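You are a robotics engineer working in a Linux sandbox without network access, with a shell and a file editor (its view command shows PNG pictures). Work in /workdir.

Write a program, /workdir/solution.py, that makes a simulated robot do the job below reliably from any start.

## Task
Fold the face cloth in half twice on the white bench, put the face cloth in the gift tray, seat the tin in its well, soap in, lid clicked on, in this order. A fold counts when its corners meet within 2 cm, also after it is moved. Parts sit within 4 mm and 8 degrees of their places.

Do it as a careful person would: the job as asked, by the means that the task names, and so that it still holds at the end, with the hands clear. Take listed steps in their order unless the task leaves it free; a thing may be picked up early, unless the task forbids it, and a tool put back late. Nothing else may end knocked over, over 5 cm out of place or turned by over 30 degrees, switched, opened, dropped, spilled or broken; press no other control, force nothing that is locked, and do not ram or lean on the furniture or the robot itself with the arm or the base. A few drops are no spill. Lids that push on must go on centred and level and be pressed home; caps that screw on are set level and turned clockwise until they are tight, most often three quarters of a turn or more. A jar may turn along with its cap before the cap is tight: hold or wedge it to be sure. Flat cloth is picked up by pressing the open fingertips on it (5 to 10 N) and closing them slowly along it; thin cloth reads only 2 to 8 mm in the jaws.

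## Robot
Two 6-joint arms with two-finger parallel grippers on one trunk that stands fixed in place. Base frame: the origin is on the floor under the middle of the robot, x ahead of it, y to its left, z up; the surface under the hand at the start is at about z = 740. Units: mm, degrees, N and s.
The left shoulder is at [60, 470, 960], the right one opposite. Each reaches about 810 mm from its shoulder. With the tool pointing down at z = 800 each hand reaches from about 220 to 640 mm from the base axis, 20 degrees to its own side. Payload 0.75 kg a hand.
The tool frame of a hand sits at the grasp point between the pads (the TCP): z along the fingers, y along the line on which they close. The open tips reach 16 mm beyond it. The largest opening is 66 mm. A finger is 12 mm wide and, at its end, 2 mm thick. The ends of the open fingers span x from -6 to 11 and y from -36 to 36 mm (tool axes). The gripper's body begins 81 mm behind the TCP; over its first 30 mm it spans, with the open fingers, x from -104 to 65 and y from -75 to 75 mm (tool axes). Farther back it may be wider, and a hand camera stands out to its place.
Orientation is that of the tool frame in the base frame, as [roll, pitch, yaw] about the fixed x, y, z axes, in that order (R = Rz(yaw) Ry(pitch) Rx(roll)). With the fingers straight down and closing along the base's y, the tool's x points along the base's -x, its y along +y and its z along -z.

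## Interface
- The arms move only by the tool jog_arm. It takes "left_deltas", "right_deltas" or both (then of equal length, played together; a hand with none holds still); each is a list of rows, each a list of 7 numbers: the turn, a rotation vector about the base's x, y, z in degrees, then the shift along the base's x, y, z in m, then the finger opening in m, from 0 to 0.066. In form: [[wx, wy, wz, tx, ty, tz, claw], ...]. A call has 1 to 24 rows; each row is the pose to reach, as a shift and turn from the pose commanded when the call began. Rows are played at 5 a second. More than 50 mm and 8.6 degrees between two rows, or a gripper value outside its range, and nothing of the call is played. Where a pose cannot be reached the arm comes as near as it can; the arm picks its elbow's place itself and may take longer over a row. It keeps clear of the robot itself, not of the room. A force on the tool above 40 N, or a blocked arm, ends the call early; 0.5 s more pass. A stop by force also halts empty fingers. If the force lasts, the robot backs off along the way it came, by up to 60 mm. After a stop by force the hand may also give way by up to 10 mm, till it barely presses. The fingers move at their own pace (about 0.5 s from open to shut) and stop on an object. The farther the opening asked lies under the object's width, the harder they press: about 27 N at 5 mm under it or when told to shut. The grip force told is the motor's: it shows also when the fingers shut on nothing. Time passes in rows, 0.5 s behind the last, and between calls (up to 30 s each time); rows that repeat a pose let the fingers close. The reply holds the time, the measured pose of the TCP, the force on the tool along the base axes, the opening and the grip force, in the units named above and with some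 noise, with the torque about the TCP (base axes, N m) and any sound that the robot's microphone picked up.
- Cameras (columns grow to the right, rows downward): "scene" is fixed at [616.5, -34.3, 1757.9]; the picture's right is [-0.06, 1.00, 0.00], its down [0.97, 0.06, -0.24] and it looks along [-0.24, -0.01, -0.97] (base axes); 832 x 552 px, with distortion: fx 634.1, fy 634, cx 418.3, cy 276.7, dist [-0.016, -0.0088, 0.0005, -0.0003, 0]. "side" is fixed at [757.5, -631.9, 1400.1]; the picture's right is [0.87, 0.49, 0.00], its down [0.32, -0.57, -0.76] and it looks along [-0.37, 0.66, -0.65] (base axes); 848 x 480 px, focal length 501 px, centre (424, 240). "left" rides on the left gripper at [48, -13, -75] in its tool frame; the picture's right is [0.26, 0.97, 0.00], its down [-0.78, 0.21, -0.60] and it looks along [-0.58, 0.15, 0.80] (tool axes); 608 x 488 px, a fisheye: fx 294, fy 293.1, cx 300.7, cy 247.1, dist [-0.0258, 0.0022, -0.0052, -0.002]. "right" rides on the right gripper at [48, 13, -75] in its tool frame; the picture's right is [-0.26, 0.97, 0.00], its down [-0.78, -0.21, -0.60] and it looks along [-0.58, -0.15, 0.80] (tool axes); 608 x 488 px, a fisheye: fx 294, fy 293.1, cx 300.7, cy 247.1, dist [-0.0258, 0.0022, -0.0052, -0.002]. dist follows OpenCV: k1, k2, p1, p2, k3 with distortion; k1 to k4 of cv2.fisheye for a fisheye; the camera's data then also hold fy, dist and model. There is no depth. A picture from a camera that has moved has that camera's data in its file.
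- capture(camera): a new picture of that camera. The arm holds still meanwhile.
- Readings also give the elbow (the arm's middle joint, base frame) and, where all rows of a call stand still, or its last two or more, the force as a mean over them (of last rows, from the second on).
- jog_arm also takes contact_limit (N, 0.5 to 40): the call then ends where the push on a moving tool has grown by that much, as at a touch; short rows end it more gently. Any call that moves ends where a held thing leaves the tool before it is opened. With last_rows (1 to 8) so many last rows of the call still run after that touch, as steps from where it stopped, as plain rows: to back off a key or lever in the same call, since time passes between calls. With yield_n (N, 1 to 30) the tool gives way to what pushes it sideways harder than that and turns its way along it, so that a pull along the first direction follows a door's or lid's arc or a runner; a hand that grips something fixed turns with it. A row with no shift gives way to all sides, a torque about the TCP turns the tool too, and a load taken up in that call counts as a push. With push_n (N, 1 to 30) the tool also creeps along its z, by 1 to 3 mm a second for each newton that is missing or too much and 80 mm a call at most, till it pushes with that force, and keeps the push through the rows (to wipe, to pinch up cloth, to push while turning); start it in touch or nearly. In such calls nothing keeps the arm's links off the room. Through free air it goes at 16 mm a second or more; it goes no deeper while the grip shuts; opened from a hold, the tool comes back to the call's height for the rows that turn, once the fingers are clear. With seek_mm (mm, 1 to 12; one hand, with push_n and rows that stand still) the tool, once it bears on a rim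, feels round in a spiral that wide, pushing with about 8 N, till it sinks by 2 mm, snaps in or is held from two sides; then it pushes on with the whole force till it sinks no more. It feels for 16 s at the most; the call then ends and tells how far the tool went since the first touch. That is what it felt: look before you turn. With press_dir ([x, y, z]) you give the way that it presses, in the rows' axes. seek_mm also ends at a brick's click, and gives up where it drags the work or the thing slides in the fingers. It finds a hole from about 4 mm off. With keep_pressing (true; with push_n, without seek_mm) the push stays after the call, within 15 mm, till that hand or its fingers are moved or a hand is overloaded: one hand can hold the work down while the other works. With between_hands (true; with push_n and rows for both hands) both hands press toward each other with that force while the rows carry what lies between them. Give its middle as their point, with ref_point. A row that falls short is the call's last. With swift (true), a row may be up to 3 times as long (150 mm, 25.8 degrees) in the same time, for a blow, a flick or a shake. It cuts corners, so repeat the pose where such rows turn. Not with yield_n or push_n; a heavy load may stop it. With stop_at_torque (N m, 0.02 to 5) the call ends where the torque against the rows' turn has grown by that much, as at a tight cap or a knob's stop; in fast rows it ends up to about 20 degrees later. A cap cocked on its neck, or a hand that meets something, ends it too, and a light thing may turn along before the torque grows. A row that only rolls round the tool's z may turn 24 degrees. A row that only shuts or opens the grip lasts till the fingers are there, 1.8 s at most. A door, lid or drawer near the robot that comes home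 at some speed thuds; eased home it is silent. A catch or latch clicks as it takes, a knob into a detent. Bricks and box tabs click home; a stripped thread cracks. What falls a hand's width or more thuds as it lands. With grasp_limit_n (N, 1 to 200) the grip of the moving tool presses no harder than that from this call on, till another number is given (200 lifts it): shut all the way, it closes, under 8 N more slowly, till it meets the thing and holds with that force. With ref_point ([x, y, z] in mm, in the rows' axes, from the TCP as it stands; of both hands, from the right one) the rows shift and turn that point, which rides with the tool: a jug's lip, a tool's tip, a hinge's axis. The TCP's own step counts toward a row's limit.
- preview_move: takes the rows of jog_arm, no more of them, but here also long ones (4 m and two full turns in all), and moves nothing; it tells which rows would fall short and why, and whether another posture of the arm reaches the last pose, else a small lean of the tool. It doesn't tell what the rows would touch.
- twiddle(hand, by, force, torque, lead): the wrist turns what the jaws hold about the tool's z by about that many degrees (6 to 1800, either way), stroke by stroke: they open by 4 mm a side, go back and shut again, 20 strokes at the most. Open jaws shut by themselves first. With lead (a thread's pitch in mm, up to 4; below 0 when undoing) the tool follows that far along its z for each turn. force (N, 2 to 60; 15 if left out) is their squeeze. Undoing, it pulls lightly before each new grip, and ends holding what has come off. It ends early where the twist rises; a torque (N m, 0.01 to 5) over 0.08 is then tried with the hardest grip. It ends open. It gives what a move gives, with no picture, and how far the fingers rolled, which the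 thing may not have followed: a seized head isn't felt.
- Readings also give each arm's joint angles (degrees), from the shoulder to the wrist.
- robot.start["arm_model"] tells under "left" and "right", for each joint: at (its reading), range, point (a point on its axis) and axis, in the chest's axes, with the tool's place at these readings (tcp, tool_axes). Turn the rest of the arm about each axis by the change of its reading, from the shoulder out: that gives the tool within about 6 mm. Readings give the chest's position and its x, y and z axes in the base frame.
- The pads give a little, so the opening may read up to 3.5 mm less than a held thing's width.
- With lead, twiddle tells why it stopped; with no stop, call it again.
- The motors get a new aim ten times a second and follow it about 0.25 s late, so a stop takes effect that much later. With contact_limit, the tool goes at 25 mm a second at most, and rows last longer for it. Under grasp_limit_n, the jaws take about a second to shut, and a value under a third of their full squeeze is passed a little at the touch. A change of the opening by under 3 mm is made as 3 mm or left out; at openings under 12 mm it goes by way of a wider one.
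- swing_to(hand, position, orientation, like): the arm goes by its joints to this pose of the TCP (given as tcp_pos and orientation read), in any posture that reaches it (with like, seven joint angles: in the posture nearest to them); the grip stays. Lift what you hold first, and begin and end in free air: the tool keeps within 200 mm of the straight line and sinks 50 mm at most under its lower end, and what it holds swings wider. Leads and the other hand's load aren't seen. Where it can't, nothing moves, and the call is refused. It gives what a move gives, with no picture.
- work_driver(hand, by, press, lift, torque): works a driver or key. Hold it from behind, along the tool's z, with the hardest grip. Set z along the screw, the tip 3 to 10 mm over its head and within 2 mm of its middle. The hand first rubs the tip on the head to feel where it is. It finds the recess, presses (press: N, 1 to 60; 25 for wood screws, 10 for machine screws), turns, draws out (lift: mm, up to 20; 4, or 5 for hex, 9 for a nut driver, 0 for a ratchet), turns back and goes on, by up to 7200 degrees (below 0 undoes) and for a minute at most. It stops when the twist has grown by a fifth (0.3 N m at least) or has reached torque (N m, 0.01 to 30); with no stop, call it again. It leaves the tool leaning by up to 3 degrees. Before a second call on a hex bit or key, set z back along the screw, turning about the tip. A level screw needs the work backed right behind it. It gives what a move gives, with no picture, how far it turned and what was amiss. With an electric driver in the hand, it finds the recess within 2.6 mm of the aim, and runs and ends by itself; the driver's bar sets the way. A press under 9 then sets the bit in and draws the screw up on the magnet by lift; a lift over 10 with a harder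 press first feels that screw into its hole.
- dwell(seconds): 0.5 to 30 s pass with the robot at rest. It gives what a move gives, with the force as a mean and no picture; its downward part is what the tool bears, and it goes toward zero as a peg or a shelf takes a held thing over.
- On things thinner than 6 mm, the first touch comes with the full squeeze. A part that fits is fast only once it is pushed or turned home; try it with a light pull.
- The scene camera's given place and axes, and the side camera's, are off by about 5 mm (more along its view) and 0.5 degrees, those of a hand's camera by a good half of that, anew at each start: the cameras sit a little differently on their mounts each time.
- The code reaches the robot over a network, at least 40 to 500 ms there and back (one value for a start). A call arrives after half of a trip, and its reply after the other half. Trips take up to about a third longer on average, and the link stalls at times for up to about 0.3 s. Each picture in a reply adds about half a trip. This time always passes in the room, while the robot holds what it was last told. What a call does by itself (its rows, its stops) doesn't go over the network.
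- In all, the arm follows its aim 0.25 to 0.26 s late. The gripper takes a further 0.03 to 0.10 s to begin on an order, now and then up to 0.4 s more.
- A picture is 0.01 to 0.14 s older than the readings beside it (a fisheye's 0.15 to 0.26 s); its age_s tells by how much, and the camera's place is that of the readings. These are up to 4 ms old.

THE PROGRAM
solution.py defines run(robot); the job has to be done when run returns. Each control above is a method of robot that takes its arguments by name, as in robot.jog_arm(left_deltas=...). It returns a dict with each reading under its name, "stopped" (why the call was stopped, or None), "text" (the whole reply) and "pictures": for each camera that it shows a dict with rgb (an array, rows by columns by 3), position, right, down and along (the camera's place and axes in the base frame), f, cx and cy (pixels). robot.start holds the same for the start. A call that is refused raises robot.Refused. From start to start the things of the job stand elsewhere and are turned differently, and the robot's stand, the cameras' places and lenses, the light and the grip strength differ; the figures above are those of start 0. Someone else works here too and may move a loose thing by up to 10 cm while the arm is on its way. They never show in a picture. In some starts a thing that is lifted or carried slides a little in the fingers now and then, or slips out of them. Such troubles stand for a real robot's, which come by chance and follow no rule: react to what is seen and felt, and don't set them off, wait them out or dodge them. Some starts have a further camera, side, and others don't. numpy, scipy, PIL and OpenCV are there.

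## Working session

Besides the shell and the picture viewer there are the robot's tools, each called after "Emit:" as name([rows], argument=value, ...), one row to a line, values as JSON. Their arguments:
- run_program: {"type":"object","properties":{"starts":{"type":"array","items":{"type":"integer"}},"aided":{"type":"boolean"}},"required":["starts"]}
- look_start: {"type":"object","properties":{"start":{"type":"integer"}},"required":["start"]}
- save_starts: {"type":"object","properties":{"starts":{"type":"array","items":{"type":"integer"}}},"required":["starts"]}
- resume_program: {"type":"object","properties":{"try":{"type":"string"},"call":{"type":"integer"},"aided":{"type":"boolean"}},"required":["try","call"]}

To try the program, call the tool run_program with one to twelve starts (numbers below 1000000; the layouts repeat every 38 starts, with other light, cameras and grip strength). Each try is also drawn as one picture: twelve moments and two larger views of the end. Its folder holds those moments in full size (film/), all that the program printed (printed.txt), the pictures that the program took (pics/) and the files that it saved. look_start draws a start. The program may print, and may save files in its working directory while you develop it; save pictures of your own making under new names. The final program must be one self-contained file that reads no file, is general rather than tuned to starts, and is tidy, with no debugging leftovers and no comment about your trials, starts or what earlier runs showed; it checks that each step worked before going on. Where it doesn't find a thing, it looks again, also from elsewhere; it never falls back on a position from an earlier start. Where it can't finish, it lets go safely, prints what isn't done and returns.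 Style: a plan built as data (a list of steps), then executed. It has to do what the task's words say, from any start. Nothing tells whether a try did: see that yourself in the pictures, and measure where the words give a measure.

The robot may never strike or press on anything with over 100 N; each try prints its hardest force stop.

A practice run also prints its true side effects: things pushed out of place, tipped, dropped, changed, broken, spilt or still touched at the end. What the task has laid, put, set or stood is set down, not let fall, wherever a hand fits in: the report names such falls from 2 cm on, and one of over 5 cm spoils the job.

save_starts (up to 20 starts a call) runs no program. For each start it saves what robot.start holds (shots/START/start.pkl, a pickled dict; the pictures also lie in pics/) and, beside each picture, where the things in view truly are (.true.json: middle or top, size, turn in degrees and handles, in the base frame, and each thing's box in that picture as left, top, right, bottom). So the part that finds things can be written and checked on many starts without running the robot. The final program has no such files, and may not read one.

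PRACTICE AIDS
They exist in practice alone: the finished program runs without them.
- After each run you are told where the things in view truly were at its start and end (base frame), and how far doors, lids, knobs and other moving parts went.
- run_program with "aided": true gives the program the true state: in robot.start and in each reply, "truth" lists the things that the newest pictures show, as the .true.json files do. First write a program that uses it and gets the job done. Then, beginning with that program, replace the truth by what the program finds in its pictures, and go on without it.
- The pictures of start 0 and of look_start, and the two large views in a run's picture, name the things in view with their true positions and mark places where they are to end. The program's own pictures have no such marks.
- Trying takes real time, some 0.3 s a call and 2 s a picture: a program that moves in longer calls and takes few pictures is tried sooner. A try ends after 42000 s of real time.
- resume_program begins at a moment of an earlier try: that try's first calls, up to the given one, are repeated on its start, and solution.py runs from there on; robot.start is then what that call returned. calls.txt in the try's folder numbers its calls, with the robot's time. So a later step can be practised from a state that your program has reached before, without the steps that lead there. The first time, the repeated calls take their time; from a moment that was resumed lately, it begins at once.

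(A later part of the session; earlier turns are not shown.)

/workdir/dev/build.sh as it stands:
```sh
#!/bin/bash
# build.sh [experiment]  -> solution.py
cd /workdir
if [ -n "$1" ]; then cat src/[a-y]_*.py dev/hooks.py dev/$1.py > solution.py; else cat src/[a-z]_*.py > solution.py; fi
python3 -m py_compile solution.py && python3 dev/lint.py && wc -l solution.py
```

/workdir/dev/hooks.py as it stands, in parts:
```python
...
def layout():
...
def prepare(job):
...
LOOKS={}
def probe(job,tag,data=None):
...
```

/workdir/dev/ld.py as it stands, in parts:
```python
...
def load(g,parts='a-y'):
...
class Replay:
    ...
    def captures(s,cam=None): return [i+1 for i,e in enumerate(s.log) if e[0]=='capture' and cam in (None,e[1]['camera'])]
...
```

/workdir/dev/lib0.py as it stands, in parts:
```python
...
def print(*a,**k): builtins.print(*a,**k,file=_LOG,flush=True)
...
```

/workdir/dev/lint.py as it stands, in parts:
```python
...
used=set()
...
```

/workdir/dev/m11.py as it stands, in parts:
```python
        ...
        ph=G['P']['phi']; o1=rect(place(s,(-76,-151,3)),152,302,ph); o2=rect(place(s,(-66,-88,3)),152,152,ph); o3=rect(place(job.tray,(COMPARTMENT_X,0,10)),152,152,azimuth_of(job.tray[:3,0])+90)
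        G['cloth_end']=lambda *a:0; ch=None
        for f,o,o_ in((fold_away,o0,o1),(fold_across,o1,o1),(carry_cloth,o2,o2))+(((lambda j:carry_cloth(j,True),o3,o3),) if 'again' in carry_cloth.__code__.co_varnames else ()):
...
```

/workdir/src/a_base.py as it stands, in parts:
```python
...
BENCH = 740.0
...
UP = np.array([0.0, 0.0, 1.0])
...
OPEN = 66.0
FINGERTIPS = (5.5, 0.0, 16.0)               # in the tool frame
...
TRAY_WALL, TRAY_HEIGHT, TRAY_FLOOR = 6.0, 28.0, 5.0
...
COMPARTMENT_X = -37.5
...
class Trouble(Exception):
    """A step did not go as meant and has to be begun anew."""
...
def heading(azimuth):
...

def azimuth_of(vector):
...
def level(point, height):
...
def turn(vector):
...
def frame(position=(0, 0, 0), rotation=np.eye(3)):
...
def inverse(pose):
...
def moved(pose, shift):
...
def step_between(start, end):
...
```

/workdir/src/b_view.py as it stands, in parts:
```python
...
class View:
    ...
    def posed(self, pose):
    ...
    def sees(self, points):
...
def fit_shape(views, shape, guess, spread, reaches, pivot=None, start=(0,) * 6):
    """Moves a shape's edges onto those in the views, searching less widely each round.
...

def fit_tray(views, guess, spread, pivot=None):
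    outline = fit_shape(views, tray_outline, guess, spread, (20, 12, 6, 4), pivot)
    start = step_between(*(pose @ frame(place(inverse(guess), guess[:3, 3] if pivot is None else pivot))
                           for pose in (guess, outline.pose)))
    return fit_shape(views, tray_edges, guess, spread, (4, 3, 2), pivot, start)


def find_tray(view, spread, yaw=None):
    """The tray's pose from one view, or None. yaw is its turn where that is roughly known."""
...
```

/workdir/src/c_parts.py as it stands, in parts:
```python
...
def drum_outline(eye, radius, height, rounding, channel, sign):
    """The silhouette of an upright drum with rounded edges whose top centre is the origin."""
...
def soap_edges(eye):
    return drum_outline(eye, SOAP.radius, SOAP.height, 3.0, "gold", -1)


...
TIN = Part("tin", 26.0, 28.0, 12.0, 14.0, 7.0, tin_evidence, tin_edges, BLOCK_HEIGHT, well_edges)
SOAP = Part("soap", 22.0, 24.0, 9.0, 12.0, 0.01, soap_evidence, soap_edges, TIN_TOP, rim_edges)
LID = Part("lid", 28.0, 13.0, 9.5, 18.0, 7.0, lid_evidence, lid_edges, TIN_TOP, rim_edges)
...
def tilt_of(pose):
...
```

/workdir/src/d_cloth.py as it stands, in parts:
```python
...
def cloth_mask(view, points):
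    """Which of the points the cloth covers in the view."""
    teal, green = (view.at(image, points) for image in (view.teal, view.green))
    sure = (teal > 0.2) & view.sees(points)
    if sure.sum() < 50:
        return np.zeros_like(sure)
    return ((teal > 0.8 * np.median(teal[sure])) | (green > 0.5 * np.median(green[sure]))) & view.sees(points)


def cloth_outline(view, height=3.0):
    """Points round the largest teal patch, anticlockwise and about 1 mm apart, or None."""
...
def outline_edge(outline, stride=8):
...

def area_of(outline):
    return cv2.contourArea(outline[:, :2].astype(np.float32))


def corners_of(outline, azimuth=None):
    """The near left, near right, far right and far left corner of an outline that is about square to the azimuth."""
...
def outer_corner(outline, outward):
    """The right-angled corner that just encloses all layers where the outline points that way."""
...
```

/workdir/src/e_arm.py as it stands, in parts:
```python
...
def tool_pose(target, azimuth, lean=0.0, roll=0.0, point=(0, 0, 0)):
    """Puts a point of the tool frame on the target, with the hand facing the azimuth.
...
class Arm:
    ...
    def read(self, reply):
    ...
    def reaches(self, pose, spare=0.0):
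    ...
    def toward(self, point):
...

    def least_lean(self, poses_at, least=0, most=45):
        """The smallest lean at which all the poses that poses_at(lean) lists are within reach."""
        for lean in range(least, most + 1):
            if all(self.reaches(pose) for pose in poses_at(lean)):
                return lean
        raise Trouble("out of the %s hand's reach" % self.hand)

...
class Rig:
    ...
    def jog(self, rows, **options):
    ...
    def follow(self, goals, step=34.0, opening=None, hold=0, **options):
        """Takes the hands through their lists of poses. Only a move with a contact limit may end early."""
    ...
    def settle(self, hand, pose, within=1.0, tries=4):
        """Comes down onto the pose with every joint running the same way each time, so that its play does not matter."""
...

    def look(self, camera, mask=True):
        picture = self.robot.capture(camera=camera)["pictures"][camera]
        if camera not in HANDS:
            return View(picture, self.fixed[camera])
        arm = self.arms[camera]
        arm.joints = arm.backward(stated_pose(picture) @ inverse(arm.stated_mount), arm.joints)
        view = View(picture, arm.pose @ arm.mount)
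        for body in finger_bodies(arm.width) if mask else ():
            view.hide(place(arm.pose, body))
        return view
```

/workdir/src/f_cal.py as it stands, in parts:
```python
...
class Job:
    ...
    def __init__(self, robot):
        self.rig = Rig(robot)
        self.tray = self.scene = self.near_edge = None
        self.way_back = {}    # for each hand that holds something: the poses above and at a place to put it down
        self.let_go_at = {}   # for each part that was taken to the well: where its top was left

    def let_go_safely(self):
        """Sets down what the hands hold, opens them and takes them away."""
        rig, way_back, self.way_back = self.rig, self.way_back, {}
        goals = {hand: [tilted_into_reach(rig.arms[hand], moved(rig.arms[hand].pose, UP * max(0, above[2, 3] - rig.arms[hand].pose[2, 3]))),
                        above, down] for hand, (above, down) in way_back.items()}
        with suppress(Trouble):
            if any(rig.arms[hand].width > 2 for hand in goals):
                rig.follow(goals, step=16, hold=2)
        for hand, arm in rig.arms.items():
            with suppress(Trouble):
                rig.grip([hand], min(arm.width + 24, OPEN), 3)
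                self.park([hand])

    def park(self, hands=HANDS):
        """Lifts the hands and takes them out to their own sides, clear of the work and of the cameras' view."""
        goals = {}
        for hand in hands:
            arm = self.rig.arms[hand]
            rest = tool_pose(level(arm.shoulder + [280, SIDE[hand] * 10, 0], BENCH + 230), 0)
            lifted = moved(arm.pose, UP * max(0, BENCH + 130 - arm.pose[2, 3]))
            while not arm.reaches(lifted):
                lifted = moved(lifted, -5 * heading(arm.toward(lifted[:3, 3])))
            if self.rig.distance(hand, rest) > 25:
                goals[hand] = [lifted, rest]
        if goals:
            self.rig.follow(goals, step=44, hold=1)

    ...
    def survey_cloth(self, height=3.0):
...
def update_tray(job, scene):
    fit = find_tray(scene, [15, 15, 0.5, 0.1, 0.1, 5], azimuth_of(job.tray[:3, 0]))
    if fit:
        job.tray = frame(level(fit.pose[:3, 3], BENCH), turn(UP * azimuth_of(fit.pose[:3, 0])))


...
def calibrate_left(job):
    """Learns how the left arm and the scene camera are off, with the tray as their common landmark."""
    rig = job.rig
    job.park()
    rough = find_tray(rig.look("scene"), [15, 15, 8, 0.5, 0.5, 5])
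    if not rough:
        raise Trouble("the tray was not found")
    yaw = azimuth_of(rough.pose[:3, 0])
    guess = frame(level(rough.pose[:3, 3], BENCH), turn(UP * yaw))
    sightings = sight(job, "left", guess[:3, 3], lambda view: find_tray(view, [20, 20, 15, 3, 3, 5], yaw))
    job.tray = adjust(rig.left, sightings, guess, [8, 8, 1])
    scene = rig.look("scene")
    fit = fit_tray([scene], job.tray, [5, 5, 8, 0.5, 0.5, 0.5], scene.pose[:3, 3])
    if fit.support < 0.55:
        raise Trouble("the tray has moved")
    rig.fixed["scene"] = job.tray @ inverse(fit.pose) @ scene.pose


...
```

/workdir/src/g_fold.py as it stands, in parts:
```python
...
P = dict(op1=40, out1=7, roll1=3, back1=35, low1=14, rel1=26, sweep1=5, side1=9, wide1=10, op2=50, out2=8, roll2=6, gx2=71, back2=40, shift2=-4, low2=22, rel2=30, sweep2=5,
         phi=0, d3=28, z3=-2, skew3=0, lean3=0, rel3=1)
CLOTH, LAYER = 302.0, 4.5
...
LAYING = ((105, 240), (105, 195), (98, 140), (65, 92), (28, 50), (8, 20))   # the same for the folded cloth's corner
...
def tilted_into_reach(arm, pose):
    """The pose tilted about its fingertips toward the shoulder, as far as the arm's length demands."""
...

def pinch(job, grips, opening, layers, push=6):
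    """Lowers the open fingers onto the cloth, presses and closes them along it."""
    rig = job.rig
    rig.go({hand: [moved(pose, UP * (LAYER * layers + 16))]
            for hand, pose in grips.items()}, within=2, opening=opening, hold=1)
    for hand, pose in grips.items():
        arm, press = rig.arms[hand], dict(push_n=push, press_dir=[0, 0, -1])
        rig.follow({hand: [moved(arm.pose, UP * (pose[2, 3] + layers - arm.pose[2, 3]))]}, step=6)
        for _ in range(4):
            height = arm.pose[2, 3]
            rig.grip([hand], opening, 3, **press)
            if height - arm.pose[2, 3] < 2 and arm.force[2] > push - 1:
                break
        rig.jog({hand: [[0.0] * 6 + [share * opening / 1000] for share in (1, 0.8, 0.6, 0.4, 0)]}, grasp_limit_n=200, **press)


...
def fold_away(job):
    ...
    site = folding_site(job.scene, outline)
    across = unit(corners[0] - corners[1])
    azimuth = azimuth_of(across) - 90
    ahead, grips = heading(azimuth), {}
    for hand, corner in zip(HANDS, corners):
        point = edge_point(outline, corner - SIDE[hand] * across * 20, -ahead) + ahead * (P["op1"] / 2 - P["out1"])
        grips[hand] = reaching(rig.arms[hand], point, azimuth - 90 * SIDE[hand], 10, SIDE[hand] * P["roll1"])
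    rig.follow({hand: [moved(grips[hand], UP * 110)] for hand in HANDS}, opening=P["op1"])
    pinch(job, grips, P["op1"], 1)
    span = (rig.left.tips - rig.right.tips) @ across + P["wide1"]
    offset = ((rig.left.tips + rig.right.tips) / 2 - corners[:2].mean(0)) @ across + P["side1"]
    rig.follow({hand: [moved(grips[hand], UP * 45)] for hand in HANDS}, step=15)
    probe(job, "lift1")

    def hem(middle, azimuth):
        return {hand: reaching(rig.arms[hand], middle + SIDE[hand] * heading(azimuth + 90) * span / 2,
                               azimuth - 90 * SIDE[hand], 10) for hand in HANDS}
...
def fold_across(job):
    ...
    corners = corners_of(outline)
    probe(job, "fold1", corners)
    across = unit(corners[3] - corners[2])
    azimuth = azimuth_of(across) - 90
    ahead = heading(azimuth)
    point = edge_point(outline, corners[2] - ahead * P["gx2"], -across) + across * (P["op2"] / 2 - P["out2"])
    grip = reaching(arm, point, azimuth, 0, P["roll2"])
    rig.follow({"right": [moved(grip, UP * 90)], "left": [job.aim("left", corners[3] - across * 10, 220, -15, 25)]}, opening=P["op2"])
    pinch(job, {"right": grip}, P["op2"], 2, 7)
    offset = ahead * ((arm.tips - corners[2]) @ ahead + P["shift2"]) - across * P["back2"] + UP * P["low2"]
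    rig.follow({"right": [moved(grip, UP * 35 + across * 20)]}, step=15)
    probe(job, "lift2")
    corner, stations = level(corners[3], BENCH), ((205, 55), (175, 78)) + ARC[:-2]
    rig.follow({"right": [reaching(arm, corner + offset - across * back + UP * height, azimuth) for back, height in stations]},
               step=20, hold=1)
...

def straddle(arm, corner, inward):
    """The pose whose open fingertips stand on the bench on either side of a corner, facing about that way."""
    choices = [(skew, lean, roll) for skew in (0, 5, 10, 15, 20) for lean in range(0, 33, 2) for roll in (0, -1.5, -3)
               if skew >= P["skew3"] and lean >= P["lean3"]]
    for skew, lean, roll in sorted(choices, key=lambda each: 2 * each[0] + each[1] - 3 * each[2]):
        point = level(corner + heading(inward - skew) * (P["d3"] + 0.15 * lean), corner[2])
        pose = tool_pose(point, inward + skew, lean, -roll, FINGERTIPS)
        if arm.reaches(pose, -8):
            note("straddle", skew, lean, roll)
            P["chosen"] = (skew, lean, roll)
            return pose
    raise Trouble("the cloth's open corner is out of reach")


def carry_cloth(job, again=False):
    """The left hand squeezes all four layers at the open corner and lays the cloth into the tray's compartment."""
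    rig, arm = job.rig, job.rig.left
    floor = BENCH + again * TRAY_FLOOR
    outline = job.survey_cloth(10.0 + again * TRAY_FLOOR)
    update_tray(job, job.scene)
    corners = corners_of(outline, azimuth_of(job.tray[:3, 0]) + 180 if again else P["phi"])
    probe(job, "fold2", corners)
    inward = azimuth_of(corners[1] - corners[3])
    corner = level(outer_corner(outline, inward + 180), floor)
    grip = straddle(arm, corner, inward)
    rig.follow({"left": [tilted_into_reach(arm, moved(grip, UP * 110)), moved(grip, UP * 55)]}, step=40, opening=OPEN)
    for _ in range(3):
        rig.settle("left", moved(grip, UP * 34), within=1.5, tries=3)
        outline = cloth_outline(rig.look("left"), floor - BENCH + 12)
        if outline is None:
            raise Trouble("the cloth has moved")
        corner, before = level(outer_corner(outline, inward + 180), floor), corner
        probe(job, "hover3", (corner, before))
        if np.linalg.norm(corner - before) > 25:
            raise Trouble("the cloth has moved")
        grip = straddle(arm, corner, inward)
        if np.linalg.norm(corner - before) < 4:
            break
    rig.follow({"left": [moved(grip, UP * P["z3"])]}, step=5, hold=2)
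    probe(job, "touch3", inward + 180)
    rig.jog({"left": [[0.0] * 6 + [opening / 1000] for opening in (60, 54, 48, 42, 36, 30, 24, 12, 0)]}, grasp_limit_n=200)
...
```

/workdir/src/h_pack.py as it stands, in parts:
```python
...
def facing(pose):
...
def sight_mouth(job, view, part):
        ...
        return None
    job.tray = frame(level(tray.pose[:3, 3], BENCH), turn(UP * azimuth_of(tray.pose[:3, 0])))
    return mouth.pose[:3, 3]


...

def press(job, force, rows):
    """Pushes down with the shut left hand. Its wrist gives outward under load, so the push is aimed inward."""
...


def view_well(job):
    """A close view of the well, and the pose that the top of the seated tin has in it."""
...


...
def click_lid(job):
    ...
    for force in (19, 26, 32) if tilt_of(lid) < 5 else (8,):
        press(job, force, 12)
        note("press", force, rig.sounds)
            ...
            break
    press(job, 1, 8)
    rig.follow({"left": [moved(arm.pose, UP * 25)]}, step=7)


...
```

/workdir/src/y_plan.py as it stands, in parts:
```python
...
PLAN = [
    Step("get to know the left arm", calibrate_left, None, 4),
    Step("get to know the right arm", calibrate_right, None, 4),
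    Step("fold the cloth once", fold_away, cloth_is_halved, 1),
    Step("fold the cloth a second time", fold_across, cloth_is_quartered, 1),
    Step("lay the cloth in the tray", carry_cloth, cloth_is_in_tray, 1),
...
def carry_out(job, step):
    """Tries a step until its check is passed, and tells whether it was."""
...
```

```bash
cd /workdir; cp src/g_fold.py dev/g_fold_026.py; python3 - <<'E'
import re
def sub(f,a,b,n=1):
    s=open(f).read(); assert s.count(a)>=1,(f,a); open(f,'w').write(s.replace(a,b) if n==0 else s.replace(a,b,n))
# masks
sub('src/d_cloth.py',"""    return ((teal > 0.8 * np.median(teal[sure])) | (green > 0.5 * np.median(green[sure]))) & view.sees(points)
""","""    share = 0.5 if view.fisheye else 0.8
    return ((teal > share * np.median(teal[sure])) | (green > 0.5 * np.median(green[sure]))) & view.sees(points)
""")
sub('src/d_cloth.py',"""def area_of(outline):""","""def still_lies(view, outline, near):
    \"\"\"Whether the view shows the cloth's edge where the outline has it, round about a point.\"\"\"
    edge = outline_edge(outline, 2)
    pairs = edge.points + np.cross(edge.tangents, UP) * np.array([-11, 11])[:, None, None]
    chosen = (np.linalg.norm(edge.points - near, axis=1) < 100) & view.sees(pairs).all(0)
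    inside, outside = cloth_mask(view, pairs)
    note("still", chosen.sum(), np.sum(chosen & inside & ~outside))
    return np.sum(chosen & inside & ~outside) >= 0.7 * chosen.sum()


def area_of(outline):""")
sub('src/f_cal.py',"""    fit = find_tray(scene, [15, 15, 0.5, 0.1, 0.1, 5], azimuth_of(job.tray[:3, 0]))
    if fit:
        job.tray = frame(level(fit.pose[:3, 3], BENCH), turn(UP * azimuth_of(fit.pose[:3, 0])))
""","""    \"\"\"Finds the tray anew where arm and cloth leave it in sight, and returns by how much it has moved.\"\"\"
    covered = (scene.teal > 0.1) | ((scene.light < 0.4) & (scene.warm < 0.1))
    covered = cv2.dilate(cv2.morphologyEx(covered.astype(np.uint8), cv2.MORPH_OPEN, np.ones((4, 4))), np.ones((5, 5)))
    view, before = scene.posed(scene.pose), job.tray
    view.clear = scene.clear * (1 - covered)
    fit = find_tray(view, [15, 15, 0.5, 0.1, 0.1, 5], azimuth_of(job.tray[:3, 0]))
    if fit:
        job.tray = upright(fit.pose)
    return np.linalg.norm(step_between(before, job.tray))
""")
sub('src/b_view.py',"""def fit_tray(views""","""def upright(pose):
    return frame(level(pose[:3, 3], BENCH), turn(UP * azimuth_of(pose[:3, 0])))


def fit_tray(views""")
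sub('src/f_cal.py',"guess = frame(level(rough.pose[:3, 3], BENCH), turn(UP * yaw))","guess = upright(rough.pose)")
sub('src/h_pack.py',"job.tray = frame(level(tray.pose[:3, 3], BENCH), turn(UP * azimuth_of(tray.pose[:3, 0])))","job.tray = upright(tray.pose)")
# press moves to the rig
s=open('src/h_pack.py').read()
a=s.index('def press(job'); b=s.index('def view_well')
s=s[:a]+s[b:]
s=s.replace('press(job, force, 12)','rig.press("left", force, [0] * 12)').replace('press(job, 1, 8)','rig.press("left", 1, [0] * 8)')
open('src/h_pack.py','w').write(s)
sub('src/e_arm.py',"""    def look(self, camera""","""    def press(self, hand, force, openings, shift=(0, 0, 0)):
        \"\"\"Pushes down while the fingers go through the openings. The wrist gives outward under load, so the push is aimed inward.\"\"\"
        arm = self.arms[hand]
        slant = np.radians(np.clip(75 - np.linalg.norm((arm.tips - arm.shoulder)[:2]) / 15, 0, 50))
        direction = -UP * np.cos(slant) - heading(arm.toward(arm.tips)) * np.sin(slant)
        rows = [[0.0] * 3 + [*map(float, np.multiply(shift, min((k + 1) / 4, 1) / 1000)), opening / 1000] for k, opening in enumerate(openings)]
        self.jog({hand: rows}, push_n=float(max(force * np.cos(slant), 1)), press_dir=direction.tolist(), grasp_limit_n=200)

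    def look(self, camera""")
# way down
s=open('src/f_cal.py').read()
a=s.index('    def let_go_safely'); b=s.index('        for hand, arm in rig.arms.items():\n            with suppress')
s=s[:a]+'''    def let_go_safely(self):
        """Sets down what the hands hold, opens them and takes them away."""
        rig, way_down, self.way_down = self.rig, self.way_down, {}
        with suppress(Trouble):
            if any(rig.arms[hand].width > 2 for hand in way_down):
                rig.follow({hand: [rig.arms[hand].raised_to(poses[0][2, 3])] + poses for hand, poses in way_down.items()}, step=16, hold=2)
'''+s[b:]
s=s.replace("self.way_back = {}    # for each hand that holds something: the poses above and at a place to put it down","self.way_down = {}    # for each hand that holds something: poses that lead to a place for putting it down")
s=s.replace('''            lifted = moved(arm.pose, UP * max(0, BENCH + 130 - arm.pose[2, 3]))
            while not arm.reaches(lifted):
                lifted = moved(lifted, -5 * heading(arm.toward(lifted[:3, 3])))
''','').replace("goals[hand] = [lifted, rest]","goals[hand] = [arm.raised_to(BENCH + 130), rest]")
open('src/f_cal.py','w').write(s)
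sub('src/h_pack.py','way_back','way_down',0)
sub('src/e_arm.py',"""    def least_lean(self""","""    def raised_to(self, height):
        \"\"\"The present pose lifted to at least this height, and drawn in where the arm's length demands it.\"\"\"
        pose = moved(self.pose, UP * max(0, height - self.pose[2, 3]))
        while not self.reaches(pose, -8):
            pose = moved(pose, -5 * heading(self.toward(pose[:3, 3])))
        return pose

    def least_lean(self""")

s=open('src/g_fold.py').read()
s=s.replace("phi=0, d3=28, z3=-2, skew3=0, lean3=0, rel3=1)","phi=0, d3=22, slide3=0, push3=3, skew3=0, lean3=16, rel3=14)")
s=s.replace('''def pinch(job, grips, opening, layers, push=6):''','''def pinch(job, outline, grips, opening, layers, push=6):''')
s=s.replace('''within=2, opening=opening, hold=1)
    for hand, pose in grips.items():''','''within=2, opening=opening, hold=1)
    if not all(still_lies(rig.look(hand), outline, pose[:3, 3]) for hand, pose in grips.items()):
        raise Trouble("the cloth has moved")
    for hand, pose in grips.items():''')
s=s.replace('pinch(job, grips, P["op1"], 1)','pinch(job, outline, grips, P["op1"], 1)').replace('pinch(job, {"right": grip}','pinch(job, outline, {"right": grip}')
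a=s.index('def straddle')
s=s[:a]+'''def straddle(arm, corner, inward):
    """The pose whose open fingertips stand on the bench on either side of a corner, facing about that way."""
    choices = [(skew, lean, roll) for skew in (0, 5, 10, 15, 20, 25) for lean in range(16, 35, 2) for roll in (0, -1.5, -3)
               if skew >= P["skew3"] and lean >= P["lean3"]]
    for skew, lean, roll in sorted(choices, key=lambda each: 2 * each[0] + each[1] - 4 * each[2]):
        point = level(corner + heading(inward - skew) * (P["d3"] + 0.15 * (lean - 16)), BENCH)
        pose = tool_pose(point, inward + skew, lean, -roll, FINGERTIPS)
        if arm.reaches(pose, -8):
            note("straddle", skew, lean, roll)
            P["chosen"] = (skew, lean, roll)
            return pose
    raise Trouble("the cloth's open corner is out of reach")


def squeeze_corner(job):
    """The left hand squeezes all four layers together at the open corner. Returns its pose and the corner's frame."""
    rig, arm = job.rig, job.rig.left
    outline = job.survey_cloth(10.0)
    update_tray(job, job.scene)
    corners = corners_of(outline, P["phi"])
    probe(job, "fold2", corners)
    inward = azimuth_of(corners[1] - corners[3])
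    corner = outer_corner(outline, inward + 180)
    grip = straddle(arm, corner, inward)
    rig.follow({"left": [tilted_into_reach(arm, moved(grip, UP * 110)), moved(grip, UP * 55)]}, step=40, opening=OPEN)
    for _ in range(3):
        rig.settle("left", moved(grip, UP * 34), within=1.5, tries=3)
        outline = cloth_outline(rig.look("left"), 10.0)
        if outline is None or np.linalg.norm(outer_corner(outline, inward + 180) - corner) > 25:
            raise Trouble("the cloth has moved")
        corner, before = outer_corner(outline, inward + 180), corner
        probe(job, "hover3", (corner, before))
        grip = straddle(arm, corner, inward)
        if np.linalg.norm(corner - before) < 3:
            break
    rig.follow({"left": [moved(grip, UP * 1)]}, step=5, hold=1)
    for _ in range(4):
        height = arm.pose[2, 3]
        rig.press("left", P["push3"], [OPEN] * 3)
        if height - arm.pose[2, 3] < 1.5:
            break
    probe(job, "touch3", inward + 180)
    rig.press("left", P["push3"], [OPEN] * 3 * bool(P["slide3"]) + [OPEN, 60, 55, 50, 45, 40, 34, 29, 24, 12, 0], heading(inward) * P["slide3"])
    probe(job, "pinch3")
    return moved(grip, heading(inward) * P["slide3"]), frame(level(corner, BENCH), turn(UP * inward))


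def laying(arm, corner, hold):
    """The poses that let the hanging cloth down and draw it out, until its open corner has come to this frame."""
    return [tilted_into_reach(arm, corner @ frame((back, 0, height)) @ hold) for back, height in LAYING[:-1] + ((3, P["rel3"]),)]


def carry_cloth(job):
    """Lifts the folded cloth by its open corner and lays it into the tray's compartment."""
    rig, arm = job.rig, job.rig.left
    grip, corner = squeeze_corner(job)
    hold = inverse(corner) @ grip
    lift = [tilted_into_reach(arm, corner @ frame((back, 0, height)) @ hold) for back, height in ((10, 50), (35, 130), (45, 245))]
    rig.follow({"left": lift[:1]}, step=15, hold=1)
    probe(job, "lift3")
    job.way_down = {"left": laying(arm, corner, hold)}
    rig.follow({"left": lift[1:]}, step=15)
    for _ in range(4):
        place_in_tray = job.tray @ frame((COMPARTMENT_X, 0, TRAY_FLOOR), turn(UP * 45)) @ frame((-103, 0, 0))
        path = laying(arm, place_in_tray, hold)
        rig.follow({"left": [arm.raised_to(path[0][2, 3]), path[0]]}, step=22, hold=2)
        probe(job, "over3")
        if update_tray(job, rig.look("scene")) > 8:
            continue
        rig.follow({"left": path[1:]}, step=15, hold=2)
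        probe(job, "down3", azimuth_of(place_in_tray[:3, 0]) + 180)
        if update_tray(job, rig.look("scene")) < 12:
            break
    else:
        raise Trouble("the tray keeps moving")
    job.way_down = {}
    rig.jog({"left": [[0.0] * 6 + [opening / 1000] for opening in (15, 24, 32, 41, 49, 58, OPEN, OPEN)]})
    rig.follow({"left": [moved(arm.pose, UP * 30), tilted_into_reach(arm, moved(arm.pose, UP * 100))]}, step=15)
    probe(job, "carried", azimuth_of(place_in_tray[:3, 0]) + 180)
'''
open('src/g_fold.py','w').write(s)
E
cat > dev/t62.py <<'E'
from ld import *
load(globals())
note=print
for run in sorted(glob.glob('/workdir/runs/026_*')):
    R=Replay(run.split('/')[-1]); out=[]
    for p in R.d['extra']['parts']:
        if p[0] in('hover','held') and p[4][0]=='soap' and p[4][1] and len(out)<5:
            f=p[4][1]; v,rig=R.view(globals(),p[1]); res=[]
            out.append('%s %.2f'%(p[0][:2],f[1]))
            if p[0]=='held':
                for rad,rd in((22,2),(22,4),(22,5.5),(21.5,3)):
                    sh=lambda eye:drum_outline(eye,rad,24,rd,'gold',-1); g=fit_shape([v],sh,f[0],[3,3,2.5,.01,.01,.01],(4,3,2,2))
                    res.append('%.2f'%g.support)
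                g=fit_shape([v],soap_edges,f[0],[3,3,2.5,6,6,.01],(4,3,2,2))
                out[-1]+='(%s t%.2f %.0f)'%(' '.join(res),g.support,tilt_of(g.pose))
    print(run[-2:],*out)
E
python3 dev/t62.py
```

```text
t0 ho 0.72 he 0.66(0.71 0.79 0.95 0.71 t0.86 6) he 0.70(0.69 0.74 0.95 0.71 t0.79 5)
t1 ho 0.03 ho 0.74 he 0.61(0.66 0.74 0.96 0.68 t0.85 7) he 0.64(0.68 0.70 0.87 0.67 t0.76 5)
14 ho 0.67 he 0.75(0.67 0.82 1.00 0.76 t0.82 6) he 0.67(0.64 0.75 0.96 0.67 t0.82 5)
17 ho 0.69 he 0.59(0.67 0.78 0.89 0.61 t0.82 7) he 0.68(0.67 0.76 0.93 0.64 t0.78 7) he 0.68(0.67 0.74 0.91 0.64 t0.80 5) he 0.73(0.62 0.74 0.91 0.62 t0.80 5)
t2 ho 0.69 he 0.80(0.77 0.84 0.91 0.79 t0.84 5) he 0.67(0.66 0.77 0.89 0.65 t0.77 5)
21 ho 0.76 he 0.53(0.60 0.62 0.84 0.62 t0.80 8) he 0.59(0.60 0.63 0.84 0.60 t0.80 8) ho 0.72 he 0.48(0.60 0.57 0.83 0.52 t0.80 7)
31 ho 0.84 he 0.61(0.67 0.73 0.86 0.69 t0.84 7) he 0.64(0.62 0.73 0.84 0.67 t0.73 6)
37 ho 0.53 he 0.64(0.68 0.80 0.84 0.69 t0.84 7) he 0.70(0.66 0.78 0.78 0.64 t0.80 5)
t5 ho 0.71 he 0.56(0.58 0.75 0.83 0.67 t0.85 7) he 0.62(0.64 0.77 0.83 0.64 t0.87 6) he 0.53(0.53 0.69 0.85 0.67 t0.72 5) he 0.51(0.60 0.67 0.85 0.67 t0.74 5)
t7 ho 0.78 he 0.55(0.52 0.78 0.89 0.66 t0.84 7) he 0.59(0.62 0.76 0.89 0.66 t0.78 7) ho 0.74 he 0.56(0.67 0.73 0.96 0.71 t0.84 6)
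t8 ho 0.62 he 0.67(0.64 0.80 1.00 0.64 t0.87 7) he 0.70(0.64 0.75 0.93 0.64 t0.82 5)
t9 ho 0.76 he 0.60(0.73 0.82 0.93 0.75 t0.84 6) he 0.70(0.68 0.79 0.98 0.68 t0.84 5)
```

```bash
cd /workdir; cat > dev/t62.py <<'E'
from ld import *
load(globals())
S=[(22,3),(22,5.5),(22,6.5),(22,7.5),(22,9),(22.3,7.5)]; out={'hover':[],'held':[]}
for run in sorted(glob.glob('/workdir/runs/026_*')):
    R=Replay(run.split('/')[-1]); k=0; ps=R.d['extra']['parts']; tin=[p for p in ps if p[0]=='hover' and p[4][0]=='tin'][-1]
    W=tin[4][1][0][:3,3]-UP*14-tin[5]['soap tin']['centre']
    for p in ps:
        if p[0] in('hover','held') and p[4][0]=='soap' and p[4][1] and p[4][1][1]>.3 and k<4:
            f=p[4][1]; v,rig=R.view(globals(),p[1]); res=[]; k+=1
            for rad,rd in S:
                sh=lambda eye:drum_outline(eye,rad,24,rd,'gold',-1); g=fit_shape([v],sh,f[0],[3,3,2.5,.01,.01,.01],(4,3,2,2))
                e=(g.pose[:3,3]-UP*12-p[5]['round soap']['centre']-W)@turn(UP*facing(p[2]))
                res.append([g.support,*e])
            out[p[0]].append(res)
for k,v in out.items():
    print(k)
    for s,m,d,mn in zip(S,np.mean(v,0),np.std(v,0),np.min(v,0)): print(s,m,d,'min sup %.2f'%mn[0])
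E
python3 dev/t62.py
```

```text
hover
(22, 3) [ 0.73  1.13  0.5  -1.62] [0.05 1.32 1.91 0.58] min sup 0.59
(22, 5.5) [ 0.97 -0.41  0.27  0.95] [0.03 1.32 1.9  0.59] min sup 0.90
(22, 6.5) [ 0.76 -1.26  0.11  2.19] [0.05 1.34 1.9  0.56] min sup 0.60
(22, 7.5) [ 0.55 -0.14  0.36 -1.45] [0.02 1.32 1.9  0.6 ] min sup 0.52
(22, 9) [ 0.56 -0.27  0.34 -2.35] [0.02 1.34 1.89 0.58] min sup 0.53
(22.3, 7.5) [ 0.61 -0.33  0.26  1.21] [0.05 1.81 1.86 1.98] min sup 0.52
held
(22, 3) [ 0.68  3.21 -1.53 -3.1 ] [0.04 1.52 2.35 1.05] min sup 0.58
(22, 5.5) [ 0.9   0.15 -1.67  0.14] [0.06 1.44 2.39 0.99] min sup 0.78
(22, 6.5) [ 0.8  -0.71 -1.97  1.06] [0.11 1.55 2.39 1.31] min sup 0.29
(22, 7.5) [ 0.54  0.51 -1.63 -1.51] [0.07 1.61 2.38 1.49] min sup 0.38
(22, 9) [ 0.41  0.96 -1.62 -2.41] [0.17 1.73 2.42 1.74] min sup 0.09
(22.3, 7.5) [ 0.58  0.86 -1.51 -1.95] [0.06 1.79 2.43 1.35] min sup 0.41
```

```bash
cd /workdir; sed -i 's/drum_outline(eye, SOAP.radius, SOAP.height, 3.0,/drum_outline(eye, SOAP.radius, SOAP.height, 5.4,/; s/SOAP = Part("soap", 22.0, 24.0, 9.0,/SOAP = Part("soap", 22.0, 24.0, 10.5,/' src/c_parts.py
cat > dev/x12.py <<'E'
LOOKS.update(touch3=['left'],pinch3=['left'],lift3=['left'],over3=['left'],down3=['left'],carried=['left'])
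def experiment(job):
    n=layout(); v=[0,1,1,0][n%4]; P.update([{},dict(d3=16,slide3=9)][v],variant=v,side1=11,back2=38); prepare(job)
    for step in PLAN[2:]:
        if not carry_out(job,step): print('FAILED',step.name); job.let_go_safely()
    job.park(); job.rig.look('scene'); probe(job,'end')
E
sed -i "s/G\['cloth_end'\]=lambda \*a:0;/G['cloth_end']=lambda *a:0; G['still_lies']=lambda *a:True;/" dev/m11.py
dev/build.sh x12; for g in "0 1 2 3" "4 5 6 7" "8 9 10 11" "17 37 18 35"; do (python3 dev/m11.py $g > "/tmp/m_$g.txt" 2>&1 &); done; sleep 30; cat /tmp/m_*.txt; python3 dev/t62.py >/dev/null; python3 - <<'E'
import sys; sys.path.insert(0,'/workdir/dev')
from ld import *
load(globals()); note=lambda *a:print(*a,end=' | ')
# still_lies on old hand pictures (down1 looks)
R=Replay('026_start5'); 
for n in R.captures('left')[3:8]:
    v,rig=R.view(globals(),n); o=cloth_outline(v); print(n, o is not None and still_lies(v,o,rig.left.tips), o is not None and still_lies(v,o+[20,-15,0],rig.left.tips))
E
```

```text
1628 solution.py
0:436,54 (0, 16, 0)  1:425,-14 (10, 20, -3)  2:442,70 (0, 16, 0)  3:442,54 (0, 16, 0)  17:425,-10 (10, 16, -3)  37:458,-30 (25, 32, -1.5) [(45, 'left', 0, 1, -2, 62, [449.0, -49.0, 767.0])] 18:506,70 (15, 18, -1.5)  35:496,62 (10, 16, -3)  4:444,70 (0, 16, 0)  5:492,70 (5, 16, -3)  6:448,34 (5, 16, 0)  7:454,10 (10, 24, -3) [(45, 'left', 0, 1, -2, 70, [448.0, -16.0, 763.0])] 8:454,2 (15, 20, -3)  9:425,70 (0, 16, 0)  10:450,34 (0, 16, -3)  11:444,38 (0, 16, -1.5)  still 52 50 | still 44 0 | 38 True False
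still 47 46 | still 27 0 | 42 True False
still 0 0 | still 0 0 | 56 True True
still 0 0 | still 0 0 | 58 True True
still 0 0 | still 0 0 | 60 True True
```

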